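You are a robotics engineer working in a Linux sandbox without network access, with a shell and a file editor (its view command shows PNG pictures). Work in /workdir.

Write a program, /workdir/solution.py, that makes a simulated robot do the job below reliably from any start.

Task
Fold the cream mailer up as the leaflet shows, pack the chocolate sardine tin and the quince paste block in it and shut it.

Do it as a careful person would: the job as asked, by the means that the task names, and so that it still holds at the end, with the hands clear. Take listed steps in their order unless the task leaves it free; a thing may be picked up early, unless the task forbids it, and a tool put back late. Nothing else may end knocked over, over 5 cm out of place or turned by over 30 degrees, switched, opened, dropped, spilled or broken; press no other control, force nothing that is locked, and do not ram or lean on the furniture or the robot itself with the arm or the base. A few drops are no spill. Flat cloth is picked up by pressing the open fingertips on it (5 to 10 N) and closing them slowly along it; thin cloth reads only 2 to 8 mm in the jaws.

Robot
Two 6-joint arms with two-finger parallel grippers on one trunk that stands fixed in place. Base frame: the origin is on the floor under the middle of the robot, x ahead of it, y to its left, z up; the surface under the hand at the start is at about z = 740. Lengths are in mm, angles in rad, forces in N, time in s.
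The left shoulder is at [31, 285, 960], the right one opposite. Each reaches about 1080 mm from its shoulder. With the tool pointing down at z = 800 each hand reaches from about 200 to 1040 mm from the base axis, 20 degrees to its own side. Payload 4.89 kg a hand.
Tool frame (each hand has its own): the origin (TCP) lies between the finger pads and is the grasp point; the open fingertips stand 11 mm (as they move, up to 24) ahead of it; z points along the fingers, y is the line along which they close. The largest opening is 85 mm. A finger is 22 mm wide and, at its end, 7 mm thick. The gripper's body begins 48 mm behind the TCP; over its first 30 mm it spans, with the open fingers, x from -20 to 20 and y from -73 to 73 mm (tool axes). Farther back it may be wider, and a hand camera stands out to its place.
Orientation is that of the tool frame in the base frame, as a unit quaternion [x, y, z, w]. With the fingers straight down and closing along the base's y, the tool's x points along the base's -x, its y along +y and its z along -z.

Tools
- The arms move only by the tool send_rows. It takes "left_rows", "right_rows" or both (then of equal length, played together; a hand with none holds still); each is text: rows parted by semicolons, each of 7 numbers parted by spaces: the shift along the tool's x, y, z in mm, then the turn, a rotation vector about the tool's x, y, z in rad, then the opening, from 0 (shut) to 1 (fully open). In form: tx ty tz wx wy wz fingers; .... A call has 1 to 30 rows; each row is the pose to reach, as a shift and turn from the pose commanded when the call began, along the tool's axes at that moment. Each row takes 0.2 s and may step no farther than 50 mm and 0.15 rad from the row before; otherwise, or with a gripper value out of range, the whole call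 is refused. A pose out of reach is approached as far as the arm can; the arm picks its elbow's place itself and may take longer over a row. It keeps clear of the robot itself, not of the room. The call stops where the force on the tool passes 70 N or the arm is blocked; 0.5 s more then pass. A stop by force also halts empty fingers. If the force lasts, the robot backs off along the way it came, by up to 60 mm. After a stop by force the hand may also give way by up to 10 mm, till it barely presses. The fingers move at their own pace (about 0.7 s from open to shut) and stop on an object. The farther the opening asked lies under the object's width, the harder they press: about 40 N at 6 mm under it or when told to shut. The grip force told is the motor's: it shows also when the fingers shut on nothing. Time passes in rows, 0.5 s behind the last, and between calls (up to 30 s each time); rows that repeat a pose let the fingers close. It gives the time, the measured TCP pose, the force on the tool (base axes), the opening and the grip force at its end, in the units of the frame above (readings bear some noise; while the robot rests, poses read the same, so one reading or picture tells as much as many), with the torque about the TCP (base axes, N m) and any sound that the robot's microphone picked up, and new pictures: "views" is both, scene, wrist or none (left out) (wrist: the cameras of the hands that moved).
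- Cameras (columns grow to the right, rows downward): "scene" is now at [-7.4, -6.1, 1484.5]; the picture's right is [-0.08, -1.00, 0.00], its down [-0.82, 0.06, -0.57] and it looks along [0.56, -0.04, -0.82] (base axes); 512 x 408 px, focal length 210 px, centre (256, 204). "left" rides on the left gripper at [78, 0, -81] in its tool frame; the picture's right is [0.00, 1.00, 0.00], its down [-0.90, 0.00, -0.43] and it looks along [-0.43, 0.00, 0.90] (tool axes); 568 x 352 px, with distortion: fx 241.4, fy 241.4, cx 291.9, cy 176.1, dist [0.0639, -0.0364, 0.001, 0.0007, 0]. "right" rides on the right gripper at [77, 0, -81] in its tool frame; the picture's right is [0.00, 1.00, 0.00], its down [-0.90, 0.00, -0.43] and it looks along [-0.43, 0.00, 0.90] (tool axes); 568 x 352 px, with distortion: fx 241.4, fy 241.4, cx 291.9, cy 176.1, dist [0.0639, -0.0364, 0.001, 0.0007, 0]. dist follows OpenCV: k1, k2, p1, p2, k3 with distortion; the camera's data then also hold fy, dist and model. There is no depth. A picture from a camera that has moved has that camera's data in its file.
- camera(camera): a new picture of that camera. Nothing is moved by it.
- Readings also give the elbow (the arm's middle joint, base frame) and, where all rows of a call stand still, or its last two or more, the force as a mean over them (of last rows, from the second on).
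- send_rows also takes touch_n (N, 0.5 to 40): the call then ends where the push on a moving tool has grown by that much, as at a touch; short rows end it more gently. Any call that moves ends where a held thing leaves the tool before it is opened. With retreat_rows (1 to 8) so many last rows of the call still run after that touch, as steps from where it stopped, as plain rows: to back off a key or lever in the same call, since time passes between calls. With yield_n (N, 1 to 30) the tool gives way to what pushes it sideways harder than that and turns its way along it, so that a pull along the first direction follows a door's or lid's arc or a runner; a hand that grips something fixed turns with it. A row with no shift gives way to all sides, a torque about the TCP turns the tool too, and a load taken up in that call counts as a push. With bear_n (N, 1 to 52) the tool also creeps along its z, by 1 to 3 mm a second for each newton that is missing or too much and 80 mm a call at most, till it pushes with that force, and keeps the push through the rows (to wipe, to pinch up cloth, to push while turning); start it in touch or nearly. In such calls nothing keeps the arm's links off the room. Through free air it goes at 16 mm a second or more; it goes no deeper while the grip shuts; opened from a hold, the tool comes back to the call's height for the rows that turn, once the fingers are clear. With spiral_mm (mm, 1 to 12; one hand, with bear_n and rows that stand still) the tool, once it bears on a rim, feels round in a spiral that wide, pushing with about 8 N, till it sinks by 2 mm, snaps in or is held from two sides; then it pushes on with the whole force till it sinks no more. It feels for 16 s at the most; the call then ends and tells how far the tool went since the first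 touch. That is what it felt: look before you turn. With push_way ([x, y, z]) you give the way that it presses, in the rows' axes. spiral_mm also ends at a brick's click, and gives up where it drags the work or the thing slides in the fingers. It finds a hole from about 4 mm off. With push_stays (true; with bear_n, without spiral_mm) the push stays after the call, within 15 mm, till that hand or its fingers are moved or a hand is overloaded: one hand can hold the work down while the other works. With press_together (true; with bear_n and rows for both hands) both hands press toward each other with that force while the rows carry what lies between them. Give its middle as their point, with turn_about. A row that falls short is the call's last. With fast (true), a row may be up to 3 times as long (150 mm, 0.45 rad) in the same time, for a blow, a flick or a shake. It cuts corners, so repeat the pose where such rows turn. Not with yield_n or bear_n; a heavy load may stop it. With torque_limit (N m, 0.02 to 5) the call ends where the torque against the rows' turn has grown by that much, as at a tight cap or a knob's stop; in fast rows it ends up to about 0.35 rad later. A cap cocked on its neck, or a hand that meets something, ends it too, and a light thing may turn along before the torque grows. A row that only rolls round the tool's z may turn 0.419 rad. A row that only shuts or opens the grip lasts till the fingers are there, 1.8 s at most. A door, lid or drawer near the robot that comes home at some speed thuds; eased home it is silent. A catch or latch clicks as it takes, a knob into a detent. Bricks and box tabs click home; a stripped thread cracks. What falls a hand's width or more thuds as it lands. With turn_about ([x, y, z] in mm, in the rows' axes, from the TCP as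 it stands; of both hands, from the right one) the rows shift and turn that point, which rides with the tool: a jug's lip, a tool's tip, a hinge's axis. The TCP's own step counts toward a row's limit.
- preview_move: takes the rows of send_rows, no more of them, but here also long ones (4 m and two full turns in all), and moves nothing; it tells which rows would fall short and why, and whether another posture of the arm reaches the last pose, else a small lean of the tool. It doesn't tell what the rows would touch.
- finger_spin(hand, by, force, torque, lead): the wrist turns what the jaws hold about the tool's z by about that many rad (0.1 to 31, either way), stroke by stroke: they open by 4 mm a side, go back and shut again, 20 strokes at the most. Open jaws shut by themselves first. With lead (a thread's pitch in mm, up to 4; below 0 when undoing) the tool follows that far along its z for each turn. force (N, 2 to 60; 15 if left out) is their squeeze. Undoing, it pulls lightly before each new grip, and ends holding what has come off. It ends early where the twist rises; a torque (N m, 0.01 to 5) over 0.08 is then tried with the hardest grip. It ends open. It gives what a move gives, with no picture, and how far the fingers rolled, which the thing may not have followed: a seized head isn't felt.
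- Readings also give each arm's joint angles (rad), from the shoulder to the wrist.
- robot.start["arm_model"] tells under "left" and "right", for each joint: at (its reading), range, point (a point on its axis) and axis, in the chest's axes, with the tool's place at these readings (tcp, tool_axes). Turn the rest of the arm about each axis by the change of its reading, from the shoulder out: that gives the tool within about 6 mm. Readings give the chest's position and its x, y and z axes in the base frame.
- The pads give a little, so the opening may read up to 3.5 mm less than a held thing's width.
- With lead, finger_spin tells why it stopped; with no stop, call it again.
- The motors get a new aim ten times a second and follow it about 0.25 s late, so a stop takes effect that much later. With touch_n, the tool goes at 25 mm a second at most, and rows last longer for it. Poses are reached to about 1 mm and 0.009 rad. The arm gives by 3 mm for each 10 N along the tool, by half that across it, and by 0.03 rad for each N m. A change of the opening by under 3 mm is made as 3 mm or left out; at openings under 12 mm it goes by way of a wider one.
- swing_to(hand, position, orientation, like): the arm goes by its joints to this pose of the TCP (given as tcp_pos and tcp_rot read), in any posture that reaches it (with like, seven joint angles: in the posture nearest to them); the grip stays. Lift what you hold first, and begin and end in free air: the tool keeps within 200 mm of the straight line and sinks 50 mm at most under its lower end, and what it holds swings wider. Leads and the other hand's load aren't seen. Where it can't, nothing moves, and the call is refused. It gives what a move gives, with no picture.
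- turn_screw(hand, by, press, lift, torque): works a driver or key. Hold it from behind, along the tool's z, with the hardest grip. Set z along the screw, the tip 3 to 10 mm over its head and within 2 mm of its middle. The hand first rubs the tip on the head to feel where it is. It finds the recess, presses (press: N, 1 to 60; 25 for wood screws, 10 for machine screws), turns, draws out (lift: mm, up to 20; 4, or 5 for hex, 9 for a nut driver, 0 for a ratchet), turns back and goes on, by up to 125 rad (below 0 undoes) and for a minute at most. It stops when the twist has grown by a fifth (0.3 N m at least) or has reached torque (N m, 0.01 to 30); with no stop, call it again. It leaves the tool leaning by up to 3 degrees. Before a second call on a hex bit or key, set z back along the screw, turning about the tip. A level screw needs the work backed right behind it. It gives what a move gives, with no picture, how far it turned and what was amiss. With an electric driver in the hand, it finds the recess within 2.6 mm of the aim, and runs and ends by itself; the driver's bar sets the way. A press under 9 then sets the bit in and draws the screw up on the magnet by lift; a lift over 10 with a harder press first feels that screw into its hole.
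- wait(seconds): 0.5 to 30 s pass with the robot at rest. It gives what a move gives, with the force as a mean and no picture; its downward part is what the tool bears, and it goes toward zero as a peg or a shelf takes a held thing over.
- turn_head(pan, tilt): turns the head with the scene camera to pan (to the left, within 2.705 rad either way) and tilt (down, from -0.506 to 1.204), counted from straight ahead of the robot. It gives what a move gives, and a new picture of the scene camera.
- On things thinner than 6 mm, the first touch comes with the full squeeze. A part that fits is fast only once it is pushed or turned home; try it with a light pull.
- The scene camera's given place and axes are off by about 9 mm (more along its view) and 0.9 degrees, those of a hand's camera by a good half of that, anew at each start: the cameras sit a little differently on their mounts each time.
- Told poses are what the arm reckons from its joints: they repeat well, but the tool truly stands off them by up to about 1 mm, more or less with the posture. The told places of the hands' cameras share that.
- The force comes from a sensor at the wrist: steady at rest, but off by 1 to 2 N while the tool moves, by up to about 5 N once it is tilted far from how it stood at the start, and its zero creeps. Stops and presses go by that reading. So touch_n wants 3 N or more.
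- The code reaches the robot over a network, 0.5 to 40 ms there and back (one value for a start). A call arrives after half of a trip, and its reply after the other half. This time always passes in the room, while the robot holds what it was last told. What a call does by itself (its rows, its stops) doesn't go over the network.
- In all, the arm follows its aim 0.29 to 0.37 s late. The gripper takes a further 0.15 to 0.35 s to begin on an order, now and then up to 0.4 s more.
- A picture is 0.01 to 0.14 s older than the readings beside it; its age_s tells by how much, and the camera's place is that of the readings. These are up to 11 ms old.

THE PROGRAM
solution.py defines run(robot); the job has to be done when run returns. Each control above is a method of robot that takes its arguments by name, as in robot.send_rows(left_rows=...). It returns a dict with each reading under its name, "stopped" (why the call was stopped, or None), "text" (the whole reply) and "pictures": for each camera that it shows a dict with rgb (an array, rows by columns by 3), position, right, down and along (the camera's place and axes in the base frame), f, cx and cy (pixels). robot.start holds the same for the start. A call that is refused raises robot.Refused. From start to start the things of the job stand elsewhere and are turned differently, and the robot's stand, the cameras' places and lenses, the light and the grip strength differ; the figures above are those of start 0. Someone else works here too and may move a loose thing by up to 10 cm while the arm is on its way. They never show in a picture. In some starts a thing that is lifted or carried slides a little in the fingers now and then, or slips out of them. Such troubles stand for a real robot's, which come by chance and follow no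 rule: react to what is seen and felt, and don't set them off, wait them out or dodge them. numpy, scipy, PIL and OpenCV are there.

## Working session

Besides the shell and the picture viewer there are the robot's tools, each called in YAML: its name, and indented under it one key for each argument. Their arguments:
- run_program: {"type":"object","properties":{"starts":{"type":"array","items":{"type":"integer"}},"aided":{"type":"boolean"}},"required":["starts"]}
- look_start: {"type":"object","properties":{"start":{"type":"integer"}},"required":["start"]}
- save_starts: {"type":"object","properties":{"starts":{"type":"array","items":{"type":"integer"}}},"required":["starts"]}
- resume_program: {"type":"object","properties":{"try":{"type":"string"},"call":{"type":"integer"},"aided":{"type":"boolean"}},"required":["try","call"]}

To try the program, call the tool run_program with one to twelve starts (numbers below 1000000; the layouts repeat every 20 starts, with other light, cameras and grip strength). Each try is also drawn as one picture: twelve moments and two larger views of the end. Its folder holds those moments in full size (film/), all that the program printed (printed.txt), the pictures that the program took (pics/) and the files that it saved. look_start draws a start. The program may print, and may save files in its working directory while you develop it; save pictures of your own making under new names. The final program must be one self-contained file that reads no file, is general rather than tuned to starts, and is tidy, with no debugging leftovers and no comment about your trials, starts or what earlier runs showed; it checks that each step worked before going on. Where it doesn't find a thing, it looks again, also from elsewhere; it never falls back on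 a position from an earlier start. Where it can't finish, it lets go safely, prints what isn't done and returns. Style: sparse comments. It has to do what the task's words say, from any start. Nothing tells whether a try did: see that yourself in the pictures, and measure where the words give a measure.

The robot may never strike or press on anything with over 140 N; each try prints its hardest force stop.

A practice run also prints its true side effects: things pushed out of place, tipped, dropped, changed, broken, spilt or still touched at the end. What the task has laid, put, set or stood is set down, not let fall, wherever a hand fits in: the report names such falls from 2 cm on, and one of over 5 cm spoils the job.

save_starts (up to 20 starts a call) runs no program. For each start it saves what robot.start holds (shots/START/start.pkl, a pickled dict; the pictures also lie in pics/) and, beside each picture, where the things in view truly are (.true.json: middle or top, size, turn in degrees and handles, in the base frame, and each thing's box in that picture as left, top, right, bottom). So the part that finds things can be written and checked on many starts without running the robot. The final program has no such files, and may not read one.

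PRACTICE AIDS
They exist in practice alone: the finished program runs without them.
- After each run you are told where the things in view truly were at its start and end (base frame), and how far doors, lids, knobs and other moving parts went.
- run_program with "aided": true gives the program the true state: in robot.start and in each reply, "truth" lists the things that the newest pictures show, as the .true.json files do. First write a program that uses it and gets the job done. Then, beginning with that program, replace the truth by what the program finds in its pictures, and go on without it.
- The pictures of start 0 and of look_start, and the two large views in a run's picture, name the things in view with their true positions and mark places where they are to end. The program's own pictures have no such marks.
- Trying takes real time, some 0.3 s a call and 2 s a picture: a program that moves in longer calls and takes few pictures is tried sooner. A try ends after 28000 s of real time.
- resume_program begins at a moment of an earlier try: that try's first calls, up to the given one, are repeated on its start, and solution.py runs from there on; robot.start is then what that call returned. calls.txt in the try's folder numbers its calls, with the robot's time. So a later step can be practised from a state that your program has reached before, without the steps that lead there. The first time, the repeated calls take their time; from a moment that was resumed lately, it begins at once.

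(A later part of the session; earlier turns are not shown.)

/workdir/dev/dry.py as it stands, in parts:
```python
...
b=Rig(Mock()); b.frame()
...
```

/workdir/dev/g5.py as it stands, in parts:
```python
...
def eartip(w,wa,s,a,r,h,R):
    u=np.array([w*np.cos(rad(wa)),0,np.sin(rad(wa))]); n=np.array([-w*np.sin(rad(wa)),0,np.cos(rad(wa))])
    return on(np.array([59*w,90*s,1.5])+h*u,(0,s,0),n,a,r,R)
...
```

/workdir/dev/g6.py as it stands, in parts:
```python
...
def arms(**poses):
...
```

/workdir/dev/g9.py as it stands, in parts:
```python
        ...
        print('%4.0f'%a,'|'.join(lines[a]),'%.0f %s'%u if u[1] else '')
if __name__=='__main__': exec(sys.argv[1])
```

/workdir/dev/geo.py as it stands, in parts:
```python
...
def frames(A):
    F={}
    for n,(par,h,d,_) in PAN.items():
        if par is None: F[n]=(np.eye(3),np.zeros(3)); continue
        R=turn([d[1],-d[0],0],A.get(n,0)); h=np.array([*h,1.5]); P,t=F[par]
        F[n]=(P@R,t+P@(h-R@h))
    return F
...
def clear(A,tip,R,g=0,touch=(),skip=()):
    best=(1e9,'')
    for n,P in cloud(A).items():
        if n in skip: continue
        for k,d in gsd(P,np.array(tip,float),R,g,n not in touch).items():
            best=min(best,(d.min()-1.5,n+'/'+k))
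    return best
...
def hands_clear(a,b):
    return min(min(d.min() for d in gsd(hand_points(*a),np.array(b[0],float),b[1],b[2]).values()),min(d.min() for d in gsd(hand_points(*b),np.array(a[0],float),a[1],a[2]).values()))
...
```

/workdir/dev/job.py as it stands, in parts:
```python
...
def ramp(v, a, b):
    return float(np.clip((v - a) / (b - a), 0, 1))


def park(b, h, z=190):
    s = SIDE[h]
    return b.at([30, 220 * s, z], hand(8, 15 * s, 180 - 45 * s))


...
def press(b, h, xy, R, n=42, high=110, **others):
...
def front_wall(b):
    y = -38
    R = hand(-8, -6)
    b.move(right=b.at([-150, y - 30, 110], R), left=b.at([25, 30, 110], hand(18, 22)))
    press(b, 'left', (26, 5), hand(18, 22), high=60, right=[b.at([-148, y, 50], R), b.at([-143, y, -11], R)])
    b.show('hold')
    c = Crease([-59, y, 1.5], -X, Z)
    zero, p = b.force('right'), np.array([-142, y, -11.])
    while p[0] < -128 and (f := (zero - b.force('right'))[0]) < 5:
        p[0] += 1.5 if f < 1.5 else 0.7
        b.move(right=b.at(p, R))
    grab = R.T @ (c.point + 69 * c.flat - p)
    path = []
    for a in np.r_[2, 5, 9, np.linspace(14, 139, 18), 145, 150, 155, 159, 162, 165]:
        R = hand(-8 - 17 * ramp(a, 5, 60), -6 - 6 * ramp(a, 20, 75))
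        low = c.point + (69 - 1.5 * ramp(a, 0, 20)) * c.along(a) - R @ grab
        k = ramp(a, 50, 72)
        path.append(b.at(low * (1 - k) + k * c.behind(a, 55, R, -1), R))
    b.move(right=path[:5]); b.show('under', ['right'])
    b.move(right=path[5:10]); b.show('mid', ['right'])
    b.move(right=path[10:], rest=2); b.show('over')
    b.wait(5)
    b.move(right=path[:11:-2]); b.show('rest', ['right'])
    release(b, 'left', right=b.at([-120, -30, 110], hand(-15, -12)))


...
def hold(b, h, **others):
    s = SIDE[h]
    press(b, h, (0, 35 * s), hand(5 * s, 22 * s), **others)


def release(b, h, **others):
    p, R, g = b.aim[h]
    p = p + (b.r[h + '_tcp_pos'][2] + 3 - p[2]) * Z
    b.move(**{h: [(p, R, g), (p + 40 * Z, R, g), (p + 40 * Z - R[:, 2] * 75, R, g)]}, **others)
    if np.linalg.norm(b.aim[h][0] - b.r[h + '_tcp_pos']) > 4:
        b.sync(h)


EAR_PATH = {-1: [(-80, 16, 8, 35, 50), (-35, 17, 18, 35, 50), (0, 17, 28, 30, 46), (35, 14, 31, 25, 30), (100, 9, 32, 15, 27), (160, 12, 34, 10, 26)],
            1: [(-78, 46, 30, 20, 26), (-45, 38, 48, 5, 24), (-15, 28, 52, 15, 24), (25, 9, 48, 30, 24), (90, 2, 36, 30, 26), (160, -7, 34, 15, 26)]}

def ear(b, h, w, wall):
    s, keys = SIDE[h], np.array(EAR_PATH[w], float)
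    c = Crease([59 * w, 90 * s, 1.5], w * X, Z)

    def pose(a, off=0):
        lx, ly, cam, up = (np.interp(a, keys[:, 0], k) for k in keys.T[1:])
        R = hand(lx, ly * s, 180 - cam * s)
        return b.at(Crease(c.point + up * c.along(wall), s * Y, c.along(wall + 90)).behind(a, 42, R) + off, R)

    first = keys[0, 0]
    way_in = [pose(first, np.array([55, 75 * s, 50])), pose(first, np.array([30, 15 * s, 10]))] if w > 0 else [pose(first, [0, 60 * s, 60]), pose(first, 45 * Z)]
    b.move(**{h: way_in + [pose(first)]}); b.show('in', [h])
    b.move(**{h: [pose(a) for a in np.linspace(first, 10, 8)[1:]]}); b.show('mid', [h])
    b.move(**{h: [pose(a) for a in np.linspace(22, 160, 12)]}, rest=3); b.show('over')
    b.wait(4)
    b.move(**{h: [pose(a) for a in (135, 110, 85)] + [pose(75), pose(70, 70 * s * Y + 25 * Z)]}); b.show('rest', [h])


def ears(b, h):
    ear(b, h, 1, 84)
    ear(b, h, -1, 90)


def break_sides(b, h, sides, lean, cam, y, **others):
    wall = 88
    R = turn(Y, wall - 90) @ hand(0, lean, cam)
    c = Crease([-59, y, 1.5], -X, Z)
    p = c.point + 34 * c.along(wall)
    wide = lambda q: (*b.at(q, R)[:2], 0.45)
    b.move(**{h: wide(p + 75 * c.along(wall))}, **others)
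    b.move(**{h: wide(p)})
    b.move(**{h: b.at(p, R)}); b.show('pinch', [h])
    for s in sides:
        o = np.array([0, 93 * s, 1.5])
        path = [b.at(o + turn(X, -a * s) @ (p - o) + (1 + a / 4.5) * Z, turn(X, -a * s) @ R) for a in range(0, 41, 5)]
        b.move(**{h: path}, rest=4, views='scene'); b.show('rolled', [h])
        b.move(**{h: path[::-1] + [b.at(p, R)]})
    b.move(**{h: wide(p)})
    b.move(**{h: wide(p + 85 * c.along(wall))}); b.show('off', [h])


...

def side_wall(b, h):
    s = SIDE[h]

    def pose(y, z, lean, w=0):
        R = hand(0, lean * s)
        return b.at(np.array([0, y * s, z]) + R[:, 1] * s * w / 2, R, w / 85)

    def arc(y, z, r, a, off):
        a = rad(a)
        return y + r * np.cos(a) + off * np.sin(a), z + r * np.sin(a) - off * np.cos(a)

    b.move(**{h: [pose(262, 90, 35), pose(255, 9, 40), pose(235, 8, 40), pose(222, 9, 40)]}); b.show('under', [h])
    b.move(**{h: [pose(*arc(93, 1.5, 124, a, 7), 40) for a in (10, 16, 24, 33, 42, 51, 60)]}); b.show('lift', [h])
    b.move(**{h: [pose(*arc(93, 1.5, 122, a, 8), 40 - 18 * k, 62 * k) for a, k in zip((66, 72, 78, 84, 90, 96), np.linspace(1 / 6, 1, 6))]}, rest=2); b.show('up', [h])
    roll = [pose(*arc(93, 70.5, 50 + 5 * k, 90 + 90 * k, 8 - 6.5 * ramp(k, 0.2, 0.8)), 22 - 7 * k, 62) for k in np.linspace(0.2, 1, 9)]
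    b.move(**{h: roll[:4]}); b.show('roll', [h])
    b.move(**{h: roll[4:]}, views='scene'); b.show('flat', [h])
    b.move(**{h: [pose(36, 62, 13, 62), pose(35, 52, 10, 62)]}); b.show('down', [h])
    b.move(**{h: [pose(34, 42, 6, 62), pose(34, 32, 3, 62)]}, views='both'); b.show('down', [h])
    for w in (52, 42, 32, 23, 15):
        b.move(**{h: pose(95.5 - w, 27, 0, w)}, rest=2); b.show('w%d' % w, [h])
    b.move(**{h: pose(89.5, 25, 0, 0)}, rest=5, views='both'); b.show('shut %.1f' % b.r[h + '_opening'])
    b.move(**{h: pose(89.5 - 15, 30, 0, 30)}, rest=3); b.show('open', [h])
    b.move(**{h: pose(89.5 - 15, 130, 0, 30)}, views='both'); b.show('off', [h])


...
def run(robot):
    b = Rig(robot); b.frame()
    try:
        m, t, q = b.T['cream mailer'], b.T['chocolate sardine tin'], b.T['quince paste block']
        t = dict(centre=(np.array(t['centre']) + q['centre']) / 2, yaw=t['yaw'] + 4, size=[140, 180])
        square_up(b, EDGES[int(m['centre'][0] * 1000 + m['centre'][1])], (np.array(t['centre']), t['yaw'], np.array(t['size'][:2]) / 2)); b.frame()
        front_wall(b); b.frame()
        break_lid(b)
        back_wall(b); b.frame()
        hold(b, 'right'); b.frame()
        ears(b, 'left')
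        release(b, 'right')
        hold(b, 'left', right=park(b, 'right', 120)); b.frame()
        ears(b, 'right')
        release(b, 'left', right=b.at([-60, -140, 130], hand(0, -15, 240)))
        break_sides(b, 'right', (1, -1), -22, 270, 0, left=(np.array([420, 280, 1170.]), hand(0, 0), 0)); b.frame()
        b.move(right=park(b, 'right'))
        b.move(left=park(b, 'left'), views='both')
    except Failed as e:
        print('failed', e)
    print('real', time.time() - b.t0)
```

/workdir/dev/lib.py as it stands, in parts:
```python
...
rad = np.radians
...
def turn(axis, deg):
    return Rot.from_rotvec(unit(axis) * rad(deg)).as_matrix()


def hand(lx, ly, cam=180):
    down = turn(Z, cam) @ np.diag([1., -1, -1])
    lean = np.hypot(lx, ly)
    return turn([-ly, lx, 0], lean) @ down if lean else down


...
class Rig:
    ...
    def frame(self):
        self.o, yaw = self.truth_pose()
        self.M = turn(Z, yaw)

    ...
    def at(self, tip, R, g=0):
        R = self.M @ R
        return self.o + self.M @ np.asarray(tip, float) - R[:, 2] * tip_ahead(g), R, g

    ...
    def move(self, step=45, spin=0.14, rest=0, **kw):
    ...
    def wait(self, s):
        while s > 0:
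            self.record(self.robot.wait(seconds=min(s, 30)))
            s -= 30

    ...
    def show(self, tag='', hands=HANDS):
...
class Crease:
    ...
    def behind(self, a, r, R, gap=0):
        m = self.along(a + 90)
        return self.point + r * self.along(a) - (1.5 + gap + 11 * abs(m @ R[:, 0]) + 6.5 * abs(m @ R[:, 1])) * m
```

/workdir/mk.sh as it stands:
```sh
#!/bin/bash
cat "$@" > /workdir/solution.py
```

```bash
cd /workdir/dev
cat > g11.py <<'EOF'
from g9 import *
from multiprocessing import Pool
def sw(s):
    def pose(y,z,lean,w):
        R=hand(0,lean*s,180); return (np.array([0,y*s,z])+R[:,1]*s*w/2,R,w/85)
    return [pose(38,72,15,62),pose(36,62,13,62),pose(35,52,10,62),pose(34,42,6,62),pose(34,32,3,62),pose(43,27,0,52),pose(89,25,0,0)]
def earposes(s):
    return [(eartip(w,wa,s,160,40,26,R),R,0) for w,wa,R in((-1,90,hand(12,34*s,180-10*s)),(1,84,hand(-7,34*s,180-15*s)))]
def score(arg):
    s,done,x,y,lx,ly,cam=arg; n='L' if s>0 else 'R'; H=(np.array([x,y*s,3.]),hand(lx,ly*s,180-cam*s),0); v=(99,'')
    for fw,bw,lid in((93,90,-15),(85,80,-35)):
        A={'front':fw,'back':bw,'lid':lid,'fe'+n:94,'be'+n:94,'out'+n:12}
        if done: A.update({'out'+n:90,'top'+n:90,'in'+n:90,'fe'+n:90,'be'+n:90})
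        v=min(v,clear(A,*H,skip=('base',)))
    if v[0]<2: return (v[0]-30,v[1],0,0,'',arg[2:])
    W=sw(-s)+earposes(-s)
    c=min(hands_clear(H,w) for w in W)
    me,ot=('left','right')[::s]
    u=min(arms(**{me:H,ot:w}) for w in (W[4],W[6]))
    return (min(v[0],10)+min(c,30)*.6+min(u[0],15)*.6,'%s%.0f'%v[::-1],c,u[0],u[1],arg[2:])
if __name__=='__main__':
  with Pool(2) as p:
    for s,done in((1,0),(-1,1)):
        res=sorted(p.map(score,[(s,done,*q) for q in itertools.product((-8,0,8),(20,30,40),(-5,0,5),(14,22,30),(60,75,90))]),reverse=True)
        print(s,' '.join('%.0f:%s,c%.0f,%.0f%s%s'%r for r in res[:6]).replace(', ',','))
EOF
time python3 g11.py; python3 g9.py "check(-1,[(-80,16,8,145,42,50),(-35,17,18,145,42,50),(0,17,28,150,42,46),(35,12,31,155,40,30),(90,3,32,170,37,27),(135,6,34,175,37,27),(160,12,36,180,38,26)],cases=((-28,90,-25),(-46,82,-36)))" | tail -12;  python3 g9.py "check(1,[(-78,46,30,160,42,26),(-45,38,48,175,42,24),(-15,28,52,165,42,24),(25,9,48,150,42,24),(90,2,36,150,41,26),(158,-7,34,165,41,26)])" | tail -3
```

```text
1 -29:lid/link,c0,0(8,20,-5,14,60) -30:lid/link,c0,0(0,20,0,14,60) -30:lid/link,c0,0(-8,20,5,14,60) -30:beL/link,c0,0(8,30,-5,14,60) -31:lid/link,c0,0(8,40,-5,14,75) -31:lid/link,c0,0(8,20,-5,14,75)
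-1 -30:lid/link,c0,0(8,20,-5,14,60) -31:lid/link,c0,0(0,20,0,14,60) -31:front/link,c0,0(8,30,-5,14,75) -31:lid/link,c0,0(-8,20,5,14,60) -31:topR/link,c0,0(8,30,-5,14,60) -32:front/link,c0,0(-8,20,0,14,60)
  28   26 z33  16 feL/link   |  26 z33  16 feL/link    
  40   38 z33  15 feL/link   |  38 z33  15 feL/link    31 lupper-w2
  52   50 z32  17 feL/link   |  50 z32  17 feL/link    
  64   62 z32  18 feL/link   |  62 z32  18 feL/link    23 lupper-w2
  76   74 z32  16 feL/link   |  74 z32  16 feL/link    
  88   88 z32  14 feL/link   |  88 z32  14 feL/link    10 lupper-w2
 100  101 z40  11 feL/link   | 101 z40  11 feL/link    
 112  112 z33  11 feL/link   | 112 z33  11 feL/link    17 lupper-w2
 124  125 z33  11 beL/link   | 125 z33  11 feL/link    
 136  134 z33   8 feL/link   | 134 z33   8 feL/link    23 lupper-w2
 148  149 z33   6 beL/link   | 149 z33   6 feL/link    
 160  160 z33   4 feL/link   | 160 z33   4 feL/link    35 Pgrip-grip
 138  138 z34  10 beL/link   | 136 z37  13 beL/link    19 lupper-w2
 150  152 z34   7 beL/link   | 148 z36  11 beL/link    
 158  159 z33   5 beL/link   | 156 z35  10 beL/link    
real	0m3.340s
user	0m6.130s
sys	0m0.062s
```

```bash
cd /workdir/dev; sed -i 's/((93,90,-15),(85,80,-35))/((93,88,-28),(85,80,-37))/; s/((-8,0,8),(20,30,40),(-5,0,5),(14,22,30),(60,75,90))/((-5,3,10),(25,35,45,55),(-4,0,5,10),(0,7,14,22),(35,50,65,90))/' g11.py; time python3 g11.py
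```

```text
1 13:beL/link3,c10,7Pw3-grip(10,55,-4,7,90) 2:front/link3,c1,-3Pw3-grip(10,45,-4,7,90) 1:lid/link2,c1,-3Pw3-grip(3,45,0,7,90) -3:lid/link4,c-3,-8Pw3-grip(10,55,-4,0,90) -3:lid/link3,c-3,-8Pw3-grip(3,55,0,0,90) -5:lid/link2,c-3,-8Pw3-grip(10,25,-4,14,65)
-1 2:front/link3,c1,-3Pgrip-w3(10,45,-4,7,90) -3:lid/link4,c-3,-8Pgrip-w3(10,55,-4,0,90) -3:lid/link3,c-3,-8Pgrip-w3(3,55,0,0,90) -8:lid/link4,c-6,-13Pgrip-w3(10,35,-4,7,65) -9:front/link3,c-6,-13Pgrip-w3(10,35,-4,7,90) -9:inR/link6,c-2,-23Pgrip-w3(10,25,-4,7,50)
real	0m17.767s
user	0m33.910s
sys	0m0.044s
```

```bash
cd /workdir; python3 - <<'EOF'
s=open('dev/job.py').read()
s=s.replace("(35, 14, 31, 25, 30), (100, 9, 32, 15, 27), (160, 12, 34, 10, 26)]","(35, 13, 31, 25, 30), (90, 6, 30, 15, 27), (135, 6, 34, 5, 27), (160, 12, 36, 0, 26)]")
s=s.replace(".behind(a, 42, R) + off, R)",".behind(a, 42 - 5 * ramp(a, 20, 90), R) + off, R)")
a=s.index("def break_sides"); e=s.index("def side_wall")
s=s[:a]+'''GRIP = np.array([-59.6, -25, 35.5]), turn(Y, 1) @ hand(0, -22, 270)


def wide(b, tip, R, g):
    return *b.at(tip, R)[:2], g


def take_front(b, **others):
    p, R = GRIP
    b.move(right=wide(b, p + 85 * Z, R, 0.45))
    b.move(right=wide(b, p, R, 0.45))
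    b.move(right=b.at(p, R))
    b.move(right=b.at(p - 5 * Z, R), step=3); b.show('pinch')


def leave_front(b):
    p, R = GRIP
    b.move(right=b.at(p, R))
    b.move(right=wide(b, p, R, 0.4))
    b.move(right=wide(b, p + 85 * Z, R, 0.4)); b.show('off', ['right'])


def break_sides(b):
    p, R = GRIP
    b.move(right=b.at(p, R), left=(np.array([420, 280, 1170.]), hand(0, 0), 0))
    for s in (1, -1):
        o = np.array([0, 93 * s, 1.5])
        path = [b.at(o + turn(X, -a * s) @ (p - o) + (1 + a / 4.5) * Z, turn(X, -a * s) @ R) for a in range(0, 41, 5)]
        b.move(right=path, rest=4); b.show('rolled', ['right'])
        b.move(right=path[::-1] + [b.at(p, R)])
    b.move(right=b.at(p - 5 * Z, R), step=3); b.show('down', ['right'])


'''+s[e:]
a=s.index("        hold(b, 'right'); b.frame()"); e=s.index("    except Failed")
s=s[:a]+'''        hold(b, 'left', right=park(b, 'right', 120)); b.frame()
        ears(b, 'right')
        release(b, 'left', right=b.at([-60, -140, 130], hand(0, -15, 240))); b.frame()
        take_front(b); b.frame()
        ears(b, 'left')
        break_sides(b); b.frame()
        b.move(left=park(b, 'left'))
        side_wall(b, 'left')
'''+s[e:]
open('dev/job.py','w').write(s)
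EOF
./mk.sh dev/lib.py dev/job.py; python3 dev/dry.py "
b.move(left=b.at([110, 240, 190], hand(10, 10, 110)),right=b.at([-45,0,130],hand(-22,-13)))
hold(b, 'left', right=park(b, 'right', 120)); b.frame()
ears(b, 'right')
release(b, 'left', right=b.at([-60, -140, 130], hand(0, -15, 240))); b.frame()
take_front(b); b.frame()
ears(b, 'left')
break_sides(b); b.frame()
b.move(left=park(b, 'left'))
side_wall(b, 'left')
"; grep -n "off L" runs/035_start*/printed.txt | cut -c1-200
```

```text
108 s 6:in 7:mid 8:over 10:rest 11:in 12:mid 13:over 15:rest 20:pinch 21:in 22:mid 23:over 25:rest 26:in 27:mid 28:over 30:rest 32:rolled 34:rolled 36:down 38:under 39:lift 40:up 41:roll 42:flat 43:down 44:down 45:w52 46:w42 47:w32 48:w23 49:w15 50:shut 0.0 51:open 52:off
runs/035_start12/printed.txt:2:#8 15s off L[75.6 186.9 129.9] F[0.2 0.1 -0.1] R[80.5 -158.9 129.9] F[-0.1 -0.3 -0.9] M[-4.0 0.5 -1.2] t0 
runs/035_start12/printed.txt:18:#48 97s off L[109.7 239.8 190.3] F[0.5 -0.1 0.1] R[-14.8 21.0 6.7] F[-4.7 -3.2 39.0] M[-0.6 -1.4 0.7] t0 bw=86 fw=88 lbe=-40 lfe=-37 lwing=1 l=-37 rbe=-40
runs/035_start4/printed.txt:2:#5 10s off L[76.0 187.0 129.8] F[0.1 -0.2 -0.4] R[80.5 -158.3 130.5] F[0.0 -0.1 -0.5] M[0.0 -1.1 0.0] t0 
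runs/035_start4/printed.txt:18:#44 89s off L[110.2 239.7 189.4] F[0.6 -0.4 0.4] R[-14.4 21.7 6.6] F[-3.0 -2.8 38.3] M[-0.2 -1.4 0.5] t0 bw=86 fw=87 lbe=-40 lfe=-38 lwing=1 l=-37 rbe=-40
```

```bash
cd /workdir; cat > dev/e10.py <<'EOF'


def run(robot):
    b = Rig(robot); b.frame()
    try:
        hold(b, 'left', right=park(b, 'right', 120)); b.frame()
        ears(b, 'right')
        release(b, 'left', right=b.at([-60, -140, 130], hand(0, -15, 240))); b.frame()
        take_front(b); b.frame()
        ears(b, 'left')
        break_sides(b); b.frame()
        b.move(left=park(b, 'left'))
        side_wall(b, 'left')
    except Failed as e:
        print('failed', e)
    print('real', time.time() - b.t0)
EOF
sed -i "s/b.move(\*\*{h: way_in + \[pose(first)\]}); b.show('in', \[h\])/b.move(**{h: way_in + [pose(first)]})/; s/10, 8)\[1:\]\]}); b.show('mid', \[h\])/10, 8)[1:]]})/" dev/job.py
./mk.sh dev/lib.py dev/job.py dev/e10.py; sed -n 44,47p runs/035_start4/calls.txt
```

```text
44 89.2 s send_rows
45 90.7 s send_rows
46 92.8 s send_rows
47 94.5 s send_rows
```

resume_program:
  try: "035_start4"
  call: 45
  aided: true

```text
start 4: the program ran to its end; ended at 119 s after 11 calls; force stops 1, the hardest at 70 N; side effects: parcel is still touched; parcel right front ear is still touched; picture: runs/036_start4/film.png
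truly, at the start (base frame, mm): cream mailer middle [367.0, 135.0, 741.0], turned -96.0 degrees; chocolate sardine tin middle [404.0, -269.0, 758.0], turned -128.0 degrees; cream mailer inside top [371.0, 135.0, 743.0], turned -96.0 degrees; quince paste block middle [326.0, -217.0, 758.0], turned -121.0 degrees; cream mailer left lid wing middle [562.0, 224.0, 741.0], turned to 0.0 degrees (shut 90.0, open 0.0); cream mailer left back ear middle [470.0, 242.0, 741.0], turned to 0.0 degrees (shut 90.0, open 0.0); cream mailer lid middle [551.0, 117.0, 741.0], turned to -0.0 degrees (shut 90.0, open 0.0); cream mailer back wall middle [460.0, 126.0, 741.0], turned to -0.0 degrees (shut 90.0, open 0.0); cream mailer left outer wall middle [379.0, 262.0, 741.0], turned to -0.0 degrees (shut 90.0, open 0.0); cream mailer tuck flap middle [639.0, 109.0, 741.0], turned to -0.0 degrees (shut 90.0, open 0.0); cream mailer left wall top middle [383.0, 300.0, 741.0], turned to 0.0 degrees (shut 90.0, open 0.0); cream mailer left inner wall middle [386.0, 337.0, 741.0], turned to 0.0 degrees (shut 90.0, open 0.0); cream mailer right lid wing middle [541.0, 10.0, 741.0], turned to 0.0 degrees (shut 90.0, open 0.0); cream mailer right back ear middle [447.0, 10.0, 741.0], turned to 0.0 degrees (shut 90.0, open 0.0); leaflet middle [802.0, 117.0, 873.0], turned -90.0 degrees; cream mailer left front ear middle [286.0, 260.0, 741.0], turned to -0.0 degrees (shut 90.0, open 0.0)
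truly, at the end (base frame, mm): cream mailer middle [346.0, 133.0, 741.0], turned -87.0 degrees; cream mailer inside top [350.0, 133.0, 743.0], turned -87.0 degrees; quince paste block middle [326.0, -217.0, 758.0], turned -121.0 degrees; cream mailer right front ear middle [302.0, 15.0, 774.0], turned to 17.7 degrees (shut 90.0, open 0.0); cream mailer front wall middle [289.0, 130.0, 776.0], turned to 94.7 degrees (shut 90.0, open 0.0); cream mailer right outer wall middle [351.0, 5.0, 742.0], turned to 0.0 degrees (shut 90.0, open 0.0); cream mailer right wall top middle [353.0, -33.0, 742.0], turned to 0.4 degrees (shut 90.0, open 0.0); cream mailer back wall middle [410.0, 135.0, 776.0], turned to 81.5 degrees (shut 90.0, open 0.0); cream mailer left outer wall middle [340.0, 260.0, 742.0], turned to 0.0 degrees (shut 90.0, open 0.0); cream mailer right inner wall middle [354.0, -70.0, 742.0], turned to -0.0 degrees (shut 90.0, open 0.0); cream mailer left front ear middle [268.0, 240.0, 776.0], turned to -37.8 degrees (shut 90.0, open 0.0); cream mailer left back ear middle [421.0, 246.0, 772.0], turned to -39.6 degrees (shut 90.0, open 0.0); cream mailer right back ear middle [387.0, 45.0, 778.0], turned to 91.6 degrees (shut 90.0, open 0.0); cream mailer left wall top middle [338.0, 298.0, 742.0], turned to 0.0 degrees (shut 90.0, open 0.0); cream mailer lid middle [456.0, 137.0, 850.0], turned to -37.1 degrees (shut 90.0, open 0.0); cream mailer left lid wing middle [451.0, 245.0, 850.0], turned to 1.2 degrees (shut 90.0, open 0.0)
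truly, parts that move: cream mailer left lid wing turns from 90 (shut) to 0 (open) degrees: 0 at the start, 0 to 4.6 on the way, 1.2 at the end; cream mailer left back ear turns from 90 (shut) to 0 (open) degrees: 0 at the start, -72.5 to 0 on the way, -39.6 at the end; cream mailer lid turns from 90 (shut) to 0 (open) degrees: -0 at the start, -70.1 to 42.6 on the way, -37.1 at the end; cream mailer back wall turns from 90 (shut) to 0 (open) degrees: -0 at the start, -0 to 159.5 on the way, 81.5 at the end; cream mailer left outer wall turns from 90 (shut) to 0 (open) degrees: -0 at the start, -0 to -0 on the way, 0 at the end; cream mailer tuck flap turns from 90 (shut) to 0 (open) degrees: -0 at the start, -0 to -0 on the way, -0 at the end; cream mailer left wall top turns from 90 (shut) to 0 (open) degrees: 0 at the start, 0 to 0 on the way, 0 at the end; cream mailer left inner wall turns from 90 (shut) to 0 (open) degrees: 0 at the start, 0 to 0 on the way, 0 at the end
#6 107s over L[0.7 35.6 3.4] F[-7.0 0.9 43.3] R[38.4 -59.9 30.2] F[-0.4 0.1 -0.5] M[-0.0 -0.2 -0.0] t0 bw=82 fw=87 lbe=-40 lfe=-38 l=-37 rbe=157 rfe=-38
#8 114s rest R[28.3 -179.6 55.5] F[0.8 1.0 -0.5] M[0.2 -0.2 -0.2] t0 bw=82 fw=87 lbe=-40 lfe=-38 rbe=92 rfe=-38
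  #11 stopped in row 4 (left hand): the force on the tool passed its limit at 70 N (the readings are from after the stop); the commanded pose is now the measured one
failed stopped in row 4 (left hand): the force on the tool passed its limit at 70 N (the readings are from after the stop); the commanded pose is now the measured one
real 39.58858633041382
```

```bash
cd /workdir/dev
python3 g9.py "check(-1,[(-80,-35,22,150,42,22),(-40,-26,36,160,42,18),(0,-14,42,160,42,15),(35,-6,40,160,41,15),(90,3,36,165,37,22),(135,6,34,175,37,27),(160,12,36,180,37,26)],-1,cases=((-28,90,-25),(-46,82,-36)))"
```

```text
 -80  -28 z34  24 feR/link   | -46 z34  11 feR/link    -15 rcam
 -68  -28 z27  16 feR/link   | -46 z34   7 feR/link    
 -56  -28 z27  14 feR/link   | -46 z41   5 feR/link    -17 rcam
 -44  -28 z27  10 feR/link   | -38 z28   4 feR/link    
 -32  -28 z29   6 feR/link   | -30 z29   5 feR/link    -15 rcam
 -20  -19 z23   7 feR/link   | -19 z23   7 feR/link    
  -8   -8 z19   9 feR/link   |  -8 z19   9 feR/link    -7 rcam
   4    4 z19   9 feR/link   |   4 z19   9 feR/link    
  16   16 z19   8 outR/pad   |  16 z19   8 outR/pad    20 rcam
  28   28 z19   7 outR/pad   |  28 z19   7 outR/pad    
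  40   38 z26   8 outR/pad   |  38 z26   8 outR/pad    37 rfore-w3
  52   52 z25  10 outR/pad   |  52 z25  10 outR/pad    
  64   62 z25  11 outR/pad   |  62 z25  11 outR/pad    43 rfore-w3
  76   72 z25  13 feR/link   |  72 z25  13 feR/link    
  88   86 z39  12 feR/link   |  86 z39  12 feR/link    47 lq2
 100  102 z39  10 feR/link   | 102 z39  10 feR/link    
 112  112 z39   9 feR/link   | 112 z39   9 feR/link    47 lq2
 124  122 z39  10 feR/link   | 122 z39  10 feR/link    
 136  136 z33   8 feR/link   | 136 z33   8 feR/link    47 lq2
 148  150 z33   6 beR/link   | 150 z33   6 feR/link    
 160  160 z33   4 feR/link   | 160 z33   4 feR/link    38 Pgrip-grip
```

```bash
cd /workdir/dev; python3 g9.py "check(-1,[(-80,-35,22,225,42,22),(-40,-26,36,215,42,18),(0,-12,42,195,42,15),(35,-6,40,175,41,15),(90,3,36,170,37,22)],-1,cases=((-28,90,-25),(-46,82,-36)));print();check(-1,[(-80,-30,22,100,42,24),(-40,-22,36,110,42,18),(0,-12,42,130,42,15),(35,-6,40,150,41,15),(90,3,36,170,37,22)],-1,cases=((-28,90,-25),(-46,82,-36)))" | cut -c1-80 | grep -v "^  [5-9]"
```

```text
 -80  -28 z27  33 front/pad  | -46 z20  20 feR/link    -6 rgrip
 -68  -28 z27  27 feR/link   | -46 z21  12 feR/link    
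 -56  -28 z27  19 feR/link   | -46 z29   4 feR/link    5 rgrip
 -44  -28 z27  10 feR/link   | -43 z26   5 feR/link    
 -32  -28 z20   7 feR/link   | -32 z23   7 feR/link    17 rfore-w3
 -20  -20 z20   7 feR/link   | -20 z20   7 feR/link    
  -8  -10 z20   8 feR/link   | -10 z20   8 feR/link    17 rbase-w1
   4    0 z19   9 feR/link   |   0 z19   9 feR/link    
  16   13 z19   9 outR/pad   |  13 z19   9 outR/pad    28 rfore-w3
  28   25 z19   8 outR/pad   |  25 z19   8 outR/pad    
  40   37 z18   9 outR/pad   |  37 z18   9 outR/pad    37 rfore-w3

 -80  -28 z34  23 feR/link   | -46 z34  11 feR/link    1 rgrip
 -68  -28 z27  16 feR/link   | -46 z34   5 feR/link    
 -56  -28 z27  10 feR/link   | -46 z38   6 feR/link    5 rgrip
 -44  -28 z20   6 feR/link   | -37 z29   7 feR/link    
 -32  -25 z23   8 feR/link   | -25 z23   8 feR/link    15 rcam
 -20  -14 z27   7 feR/link   | -14 z27   7 feR/link    
  -8   -6 z27   6 feR/link   |  -6 z27   6 feR/link    20 rbase-w1
   4    4 z25   8 feR/link   |   4 z25   8 feR/link    
  16   14 z22   6 outR/pad   |  14 z22   6 outR/pad    28 rq2
  28   28 z19   6 outR/pad   |  28 z19   6 outR/pad    
  40   40 z18   7 outR/pad   |  40 z18   7 outR/pad    37 rfore-w3
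```

```bash
cd /workdir/dev; python3 g9.py "check(-1,[(-42,-8,30,160,42,26),(0,-6,36,160,42,20),(35,-3,36,160,41,20),(90,4,34,165,37,24),(135,6,34,175,37,27),(160,12,36,180,37,26)],-1,cases=((0,90,-25),(-16,82,-36)));print();check(-1,[(-42,17,22,150,42,40),(0,16,30,150,42,30),(35,13,31,155,41,28),(90,6,30,165,37,27)],1,hold=((-59,-25,12),hand(0,-22,270),0),cases=((0,90,-25),(-16,82,-36)))" | cut -c1-80 | awk 'NR<8 || (NR>19 && NR<27)'
```

```text
 -42    0 z26  21 feR/link   | -16 z41  10 feR/link    32 rcam
 -30    0 z26  17 feR/link   | -16 z40   6 feR/link    
 -18    0 z26  11 feR/link   | -16 z31   6 feR/link    28 rcam
  -6    0 z19   8 feR/link   |  -7 z25   7 feR/link    
   6    4 z26   8 feR/link   |   4 z26   8 feR/link    33 rcam
  18   15 z26   9 feR/link   |  16 z26   9 feR/link    
  30   28 z26  11 feR/link   |  29 z26  11 feR/link    42 rfore-w3
 -42    0 z60   7 feL/link   | -16 z58   5 feL/link    26 lupper-w2
 -30    0 z56   6 feL/link   | -13 z55   7 feL/link    
 -18    0 z51   7 feL/link   |  -6 z52   7 feL/link    24 lupper-w2
  -6    2 z53   8 feL/link   |   2 z53   8 feL/link    
   6    9 z48  10 feL/link   |  10 z48  10 feL/link    30 lupper-w2
  18   18 z42  11 feL/link   |  18 z42  11 feL/link    
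  30   28 z33  12 feL/link   |  29 z33  12 feL/link    34 lq2
```

```bash
cd /workdir; python3 - <<'EOF'
s=open('dev/job.py').read()
s=s.replace("np.linspace(14, 139, 18), 145, 150, 155, 159, 162, 165]","np.linspace(14, 139, 18), 142]")
s=s.replace("press(b, 'left', (26, 5)","press(b, 'left', (22, 5)")
a=s.index("EAR_PATH"); e=s.index("def ear(b")
s=s[:a]+'''BACK_EAR = [(-78, 46, 30, 20, 26), (-45, 38, 48, 5, 24), (-15, 28, 52, 15, 24), (25, 9, 48, 30, 24), (90, 2, 36, 30, 26), (160, -7, 34, 15, 26)]
FRONT_EAR = {'left': [(-45, 17, 20, 30, 48), (0, 16, 30, 30, 36), (35, 13, 31, 25, 29), (90, 6, 30, 15, 27), (135, 6, 34, 5, 27), (160, 12, 36, 0, 26)],
             'right': [(-45, -8, 30, 20, 26), (0, -6, 36, 20, 20), (35, -3, 36, 20, 20), (90, 4, 34, 15, 24), (135, 6, 34, 5, 27), (160, 12, 36, 0, 26)]}


'''+s[e:]
s=s.replace("np.array(EAR_PATH[w], float)","np.array(BACK_EAR if w > 0 else FRONT_EAR[h], float)")
s=s.replace("ear(b, h, -1, 90)","ear(b, h, -1, 88 if h == 'left' else 78)")
a=s.index("GRIP ="); e=s.index("def side_wall")
s=s[:a]+'''def on_front(wall, down=0):
    return Crease([-59, -25, 1.5 - down], -X, Z).point + 34 * turn(Y, wall - 90) @ Z, turn(Y, wall - 90) @ hand(0, -22, 270)


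def wide(b, tip, R, g):
    return *b.at(tip, R)[:2], g


def take_front(b):
    p, R = on_front(80)
    b.move(right=wide(b, p - 85 * R[:, 2], R, 0.5))
    b.move(right=wide(b, p, R, 0.5))
    b.move(right=b.at(p, R))
    b.move(right=[b.at(*on_front(88)), b.at(*on_front(88, 5))], step=3); b.show('pinch')


def leave_front(b):
    p, R = on_front(90)
    b.move(right=b.at(p, R))
    b.move(right=wide(b, p, R, 0.4))
    b.move(right=wide(b, p + 85 * Z, R, 0.4)); b.show('off', ['right'])


def break_sides(b):
    p, R = on_front(90)
    b.move(right=b.at(p, R), left=(np.array([420, 280, 1170.]), hand(0, 0), 0))
    for s in (1, -1):
        o = np.array([0, 93 * s, 1.5])
        path = [b.at(o + turn(X, -a * s) @ (p - o) + (1 + a / 4.5) * Z, turn(X, -a * s) @ R) for a in range(0, 41, 5)]
        b.move(right=path, rest=4); b.show('rolled', ['right'])
        b.move(right=path[::-1] + [b.at(p, R)])
    b.move(right=b.at(*on_front(91, 5)), step=3); b.show('down', ['right'])


'''+s[e:]
open('dev/job.py','w').write(s)
EOF
./mk.sh dev/lib.py dev/job.py; python3 dev/dry.py "
b.move(left=b.at([110, 240, 190], hand(10, 10, 110)),right=b.at([-45,0,130],hand(-22,-13)))
hold(b, 'left', right=park(b, 'right', 120)); b.frame()
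ears(b, 'right')
release(b, 'left', right=b.at([-60, -140, 130], hand(0, -15, 240))); b.frame()
take_front(b); b.frame()
ears(b, 'left')
break_sides(b); b.frame()
"
```

```text
86 s 8:over 10:rest 13:over 15:rest 20:pinch 23:over 25:rest 28:over 30:rest 32:rolled 34:rolled 36:down
Rself upper-w2 calls 11: 351/104=28 381/80=28
```

```bash
cd /workdir; sed -i "s/'right': \[(-45, -8, 30, 20, 26), (0, -6, 36, 20, 20)/'right': [(-45, -3, 28, 20, 28), (0, -5, 36, 20, 20)/; s/pose(first, \[0, 60 \* s, 60\]), pose(first, 45 \* Z)/pose(first, [25, 45 * s, 60]), pose(first, 52 * Z)/" dev/job.py; ./mk.sh dev/lib.py dev/job.py; python3 dev/dry.py "
b.move(left=b.at([110, 240, 190], hand(10, 10, 110)),right=b.at([-45,0,130],hand(-22,-13)))
hold(b, 'left', right=park(b, 'right', 120)); b.frame()
ears(b, 'right')"
```

```text
38 s 8:over 10:rest 13:over 15:rest
```

run_program:
  starts: [4]
  aided: true

```text
start 4: the program ran to its end; ended at 210 s after 97 calls; force stops 0; side effects: parcel front is still touched; parcel left side is still touched; parcel left inner is still touched; picture: runs/037_start4/film.png
truly, at the start (base frame, mm): cream mailer middle [367.0, 135.0, 741.0], turned -96.0 degrees; chocolate sardine tin middle [404.0, -269.0, 758.0], turned -128.0 degrees; cream mailer inside top [371.0, 135.0, 743.0], turned -96.0 degrees; quince paste block middle [326.0, -217.0, 758.0], turned -121.0 degrees; cream mailer left lid wing middle [562.0, 224.0, 741.0], turned to 0.0 degrees (shut 90.0, open 0.0); cream mailer left back ear middle [470.0, 242.0, 741.0], turned to 0.0 degrees (shut 90.0, open 0.0); cream mailer lid middle [551.0, 117.0, 741.0], turned to -0.0 degrees (shut 90.0, open 0.0); cream mailer back wall middle [460.0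, 126.0, 741.0], turned to -0.0 degrees (shut 90.0, open 0.0); cream mailer left outer wall middle [379.0, 262.0, 741.0], turned to -0.0 degrees (shut 90.0, open 0.0); cream mailer tuck flap middle [639.0, 109.0, 741.0], turned to -0.0 degrees (shut 90.0, open 0.0); cream mailer left wall top middle [383.0, 300.0, 741.0], turned to 0.0 degrees (shut 90.0, open 0.0); cream mailer left inner wall middle [386.0, 337.0, 741.0], turned to 0.0 degrees (shut 90.0, open 0.0); cream mailer right lid wing middle [541.0, 10.0, 741.0], turned to 0.0 degrees (shut 90.0, open 0.0); cream mailer right back ear middle [447.0, 10.0, 741.0], turned to 0.0 degrees (shut 90.0, open 0.0); leaflet middle [802.0, 117.0, 873.0], turned -90.0 degrees; cream mailer left front ear middle [286.0, 260.0, 741.0], turned to -0.0 degrees (shut 90.0, open 0.0)
truly, at the end (base frame, mm): cream mailer middle [345.0, 137.0, 742.0], turned -90.0 degrees; chocolate sardine tin middle [404.0, -269.0, 758.0], turned -128.0 degrees; cream mailer inside top [349.0, 137.0, 743.0], turned -90.0 degrees; quince paste block middle [326.0, -217.0, 758.0], turned -121.0 degrees; cream mailer left inner wall middle [345.0, 209.0, 787.0], turned to 111.8 degrees (shut 90.0, open 0.0); cream mailer left outer wall middle [345.0, 231.0, 776.0], turned to 89.4 degrees (shut 90.0, open 0.0); cream mailer left wall top middle [345.0, 229.0, 813.0], turned to 36.1 degrees (shut 90.0, open 0.0); cream mailer left front ear middle [313.0, 225.0, 774.0], turned to 92.6 degrees (shut 90.0, open 0.0); cream mailer front wall middle [287.0, 137.0, 776.0], turned to 90.7 degrees (shut 90.0, open 0.0); cream mailer left back ear middle [386.0, 227.0, 780.0], turned to 89.4 degrees (shut 90.0, open 0.0); cream mailer right front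 ear middle [314.0, 46.0, 774.0], turned to 88.9 degrees (shut 90.0, open 0.0); cream mailer back wall middle [413.0, 137.0, 775.0], turned to 76.1 degrees (shut 90.0, open 0.0); cream mailer right back ear middle [387.0, 48.0, 780.0], turned to 90.7 degrees (shut 90.0, open 0.0); cream mailer right outer wall middle [346.0, 10.0, 749.0], turned to 12.1 degrees (shut 90.0, open 0.0); cream mailer left lid wing middle [467.0, 245.0, 843.0], turned to -0.2 degrees (shut 90.0, open 0.0); cream mailer lid middle [467.0, 138.0, 843.0], turned to -39.5 degrees (shut 90.0, open 0.0)
truly, parts that move: cream mailer left lid wing turns from 90 (shut) to 0 (open) degrees: 0 at the start, -0.4 to 4.1 on the way, -0.2 at the end; cream mailer left back ear turns from 90 (shut) to 0 (open) degrees: 0 at the start, -74 to 150.3 on the way, 89.4 at the end; cream mailer lid turns from 90 (shut) to 0 (open) degrees: -0 at the start, -70.7 to 42.4 on the way, -39.5 at the end; cream mailer back wall turns from 90 (shut) to 0 (open) degrees: -0 at the start, -0 to 160 on the way, 76.1 at the end; cream mailer left outer wall turns from 90 (shut) to 0 (open) degrees: -0 at the start, -0 to 90.4 on the way, 89.4 at the end; cream mailer tuck flap turns from 90 (shut) to 0 (open) degrees: -0 at the start, -0 to -0 on the way, -0 at the end; cream mailer left wall top turns from 90 (shut) to 0 (open) degrees: 0 at the start, 0 to 64.3 on the way, 36.1 at the end; cream mailer left inner wall turns from 90 (shut) to 0 (open) degrees: 0 at the start, 0 to 111.8 on the way, 111.8 at the end
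=81 fw=88 lbe=-38 lfe=-1 lwing=1 l=-38 rbe=91 rfe=90
#73 154s over L[38.1 59.8 30.1] F[0.6 0.9 0.0] R[-59.4 -24.2 35.1] F[0.2 -1.1 11.1] M[1.0 0.0 -0.4] t0 bw=75 fw=88 lbe=150 lfe=-1 l=-41 rbe=91 rfe=90
#75 160s rest L[28.7 180.8 55.3] F[1.3 0.3 -0.3] M[1.0 0.0 -0.4] t0 bw=75 fw=88 lbe=87 lfe=-1 rbe=91 rfe=90
#78 168s over L[-35.3 59.7 28.6] F[2.7 0.7 -0.2] R[-59.4 -24.1 34.8] F[0.2 -0.8 10.5] M[1.0 0.0 -0.4] t0 bw=75 fw=88 lbe=87 lfe=161 l=-41 rbe=91 rfe=90
#80 175s rest L[-28.2 184.5 55.1] F[1.4 -0.2 -0.6] M[1.0 0.0 -0.4] t0 bw=75 fw=88 lbe=87 lfe=93 rbe=91 rfe=90
#82 180s rolled R[-58.5 24.8 113.2] F[-0.3 -0.7 0.6] M[0.8 22.0 -0.3] t40 bw=75 fw=90 lbe=86 lfe=93 low=31 lwt=5 l=-41 rbe=91 rfe=90
#84 187s rolled R[-58.8 -62.0 81.1] F[0.5 1.6 0.6] M[0.0 -21.0 0.0] t40 bw=75 fw=90 lbe=86 lfe=93 low=12 lwt=1 l=-40 rbe=91 rfe=89 riw=3 row=32 rwt=4
#86 191s down R[-58.1 -24.3 35.8] F[-0.7 -0.2 12.3] M[0.0 0.8 0.0] t0 bw=75 fw=91 lbe=86 lfe=93 low=12 lwt=1 l=-40 rbe=91 rfe=89 riw=1 row=12 rwt=1
#88 196s under L[0.4 222.1 8.9] F[1.6 1.2 -0.7] M[0.0 0.0 0.0] t0 bw=75 fw=91 lbe=86 lfe=93 liw=1 low=15 lwt=1 l=-40 rbe=91 rfe=89 riw=1 row=12 rwt=1
#89 198s lift L[0.1 160.8 105.1] F[1.2 1.6 -1.2] M[0.0 0.0 0.0] t0 bw=75 fw=91 lbe=86 lfe=93 liw=6 low=56 lwt=7 rbe=91 rfe=89 riw=1 row=12 rwt=1
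#90 200s up L[0.2 117.4 112.2] F[1.5 0.9 0.2] M[0.0 0.0 0.0] t0 bw=75 fw=91 lbe=90 lfe=93 liw=6 low=90 lwt=7 l=-40 rbe=91 rfe=89 row=12 rwt=1
#91 202s roll L[-0.2 88.3 101.3] F[1.4 1.6 1.3] M[0.0 0.0 0.0] t0 bw=75 fw=91 lbe=92 lfe=93 liw=14 low=90 lwt=30 l=-40 rbe=91 rfe=89 row=12 rwt=1
#92 203s flat L[0.3 68.4 64.8] F[0.8 0.7 2.7] M[0.0 0.0 0.0] t0 bw=76 fw=91 lbe=99 lfe=93 liw=27 low=90 lwt=64 l=-40 rfe=89 row=12 rwt=1
#93 204s down L[-0.6 65.4 47.4] F[0.7 0.5 2.9] M[0.0 0.0 0.0] t0 bw=76 fw=91 lbe=97 lfe=93 liw=55 low=90 lwt=57 l=-40 rfe=89 row=12 rwt=1
#94 205s down L[0.1 64.8 31.0] F[0.0 -0.4 1.6] M[0.0 0.0 0.0] t0 bw=76 fw=91 lfe=93 liw=72 low=88 lwt=52 l=-40 rbe=91 rfe=89 row=12
#95 207s w52 L[0.6 69.7 27.2] F[0.0 -0.6 0.2] M[0.2 1.0 0.2] t0 bw=76 fw=91 lfe=93 liw=92 low=88 lwt=44 l=-40 rbe=91 rfe=89 row=12
#96 208s w42 L[0.0 74.6 27.2] F[0.8 -2.9 -0.9] M[0.8 1.0 0.2] t1 bw=76 fw=91 lfe=93 liw=110 low=89 lwt=33 l=-40 rbe=91 rfe=89 row=12
  #97 stopped in row 3 (left hand): the held thing left the tool; the commanded pose is now the measured one
failed stopped in row 3 (left hand): the held thing left the tool; the commanded pose is now the measured one
real 303.6738600730896
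```

```bash
cd /workdir/dev
cat > g12.py <<'EOF'
from g9 import *
H=((-59,-25,30),hand(0,-22,270),0)
for lx0,lx1,ly,cam in((35,20,50,180),(35,20,50,130),(45,25,45,150),(30,15,45,110)):
  out=[]
  for d in(10,25,40,55,70,85,100):
    R=hand(np.interp(d,(10,100),(lx0,lx1)),ly,cam); u=np.array([np.cos(rad(d)),0,np.sin(rad(d))]); n=np.array([-u[2],0,u[0]])
    tip=np.array([62,122,70])+u*66-n*(1.5+11*abs(n@R[:,0])+6.5*abs(n@R[:,1])); cur=34
    def A(c): 
        bw=min(75+(c-34)*.5,91); return {'front':90,'back':bw,'lid':c-bw,'feL':90,'beL':90,'outL':12}
    def pad(c):
        F=frames(A(c))['wingL']; return gsd(GR['wingL']@F[0].T+F[1],tip,R,0)['pad'].min()
    cur=max(cur,d-10)
    while pad(cur)<1.2: cur+=1.5
    out.append('%d>%.0f %.0f%s %.0f%s'%(d,cur,*clear(A(cur),tip,R,0,touch=('wingL',)),*arms(left=(tip,R,0),right=H)))
  print(lx0,lx1,ly,cam,' | '.join(out))
EOF
python3 g12.py
```

```text
35 20 50 180 10>34 -2wingL/link 47lfore-w3 | 25>37 2wingL/link 47lfore-w3 | 40>48 5wingL/link 47lfore-w3 | 55>57 9wingL/link 47lfore-w3 | 70>66 13wingL/link 47lfore-w3 | 85>81 15wingL/link 47lfore-w3 | 100>94 16wingL/link 47lfore-w3
35 20 50 130 10>34 -4wingL/link 47lfore-w3 | 25>42 4wingL/link 47lfore-w3 | 40>50 9wingL/link 47lfore-w3 | 55>58 12wingL/link 47lfore-w3 | 70>68 14wingL/link 47lfore-w3 | 85>81 16wingL/link 47lfore-w3 | 100>94 17wingL/link 47lfore-w3
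45 25 45 150 10>34 -3wingL/link 48lfore-w3 | 25>37 3wingL/link 48lfore-w3 | 40>48 8wingL/link 48lfore-w3 | 55>57 12wingL/link 48lfore-w3 | 70>68 15wingL/link 47lfore-w3 | 85>81 16wingL/link 47lfore-w3 | 100>98 19wingL/link 47lfore-w3
30 15 45 110 10>34 -2wingL/link 47lfore-w3 | 25>43 1wingL/link 47lfore-w3 | 40>52 7wingL/link 47lfore-w3 | 55>62 12wingL/link 47lfore-w3 | 70>70 14wingL/link 47lfore-w3 | 85>84 16wingL/link 47lfore-w3 | 100>98 18wingL/link 47lfore-w3
```

```bash
cd /workdir; python3 - <<'EOF'
s=open('dev/job.py').read()
a=s.index("def side_wall")
s=s[:a]+'''def behind_wing(b, d, off=0):
    k = ramp(d, 15, 100)
    R = hand(42 - 20 * k, 55 - 8 * k, 165)
    return b.at(Crease([61, 125, 70], X, Z).behind(d, 66, R) + off, R)


def raise_lid(b, tops):
    b.move(left=[behind_wing(b, 12, [20, 90, 45]), behind_wing(b, 12, [10, 30, 0]), behind_wing(b, 12)])
    for top in tops:
        b.move(left=[behind_wing(b, d) for d in np.linspace(25, top, 8)], rest=3); b.show('lid %d' % top, ['left'])
        b.wait(3)
        b.move(left=[behind_wing(b, d) for d in np.linspace(top, 30, 5)]); b.show('rest', [])
    b.move(left=behind_wing(b, 35, [0, 90, 45]))


'''+s[a:]
open('dev/job.py','w').write(s)
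EOF
cat > dev/e10.py <<'EOF'


def run(robot):
    b = Rig(robot); b.frame()
    try:
        raise_lid(b, (88, 98, 108))
        b.move(left=park(b, 'left'))
    except Failed as e:
        print('failed', e)
    print('real', time.time() - b.t0)
EOF
./mk.sh dev/lib.py dev/job.py dev/e10.py; python3 dev/dry.py "
b.move(left=park(b,'left'),right=b.at(*on_front(90))); raise_lid(b,(100,)); b.move(left=park(b, 'left'))"
```

```text
18 s 4:lid 100 6:rest
```

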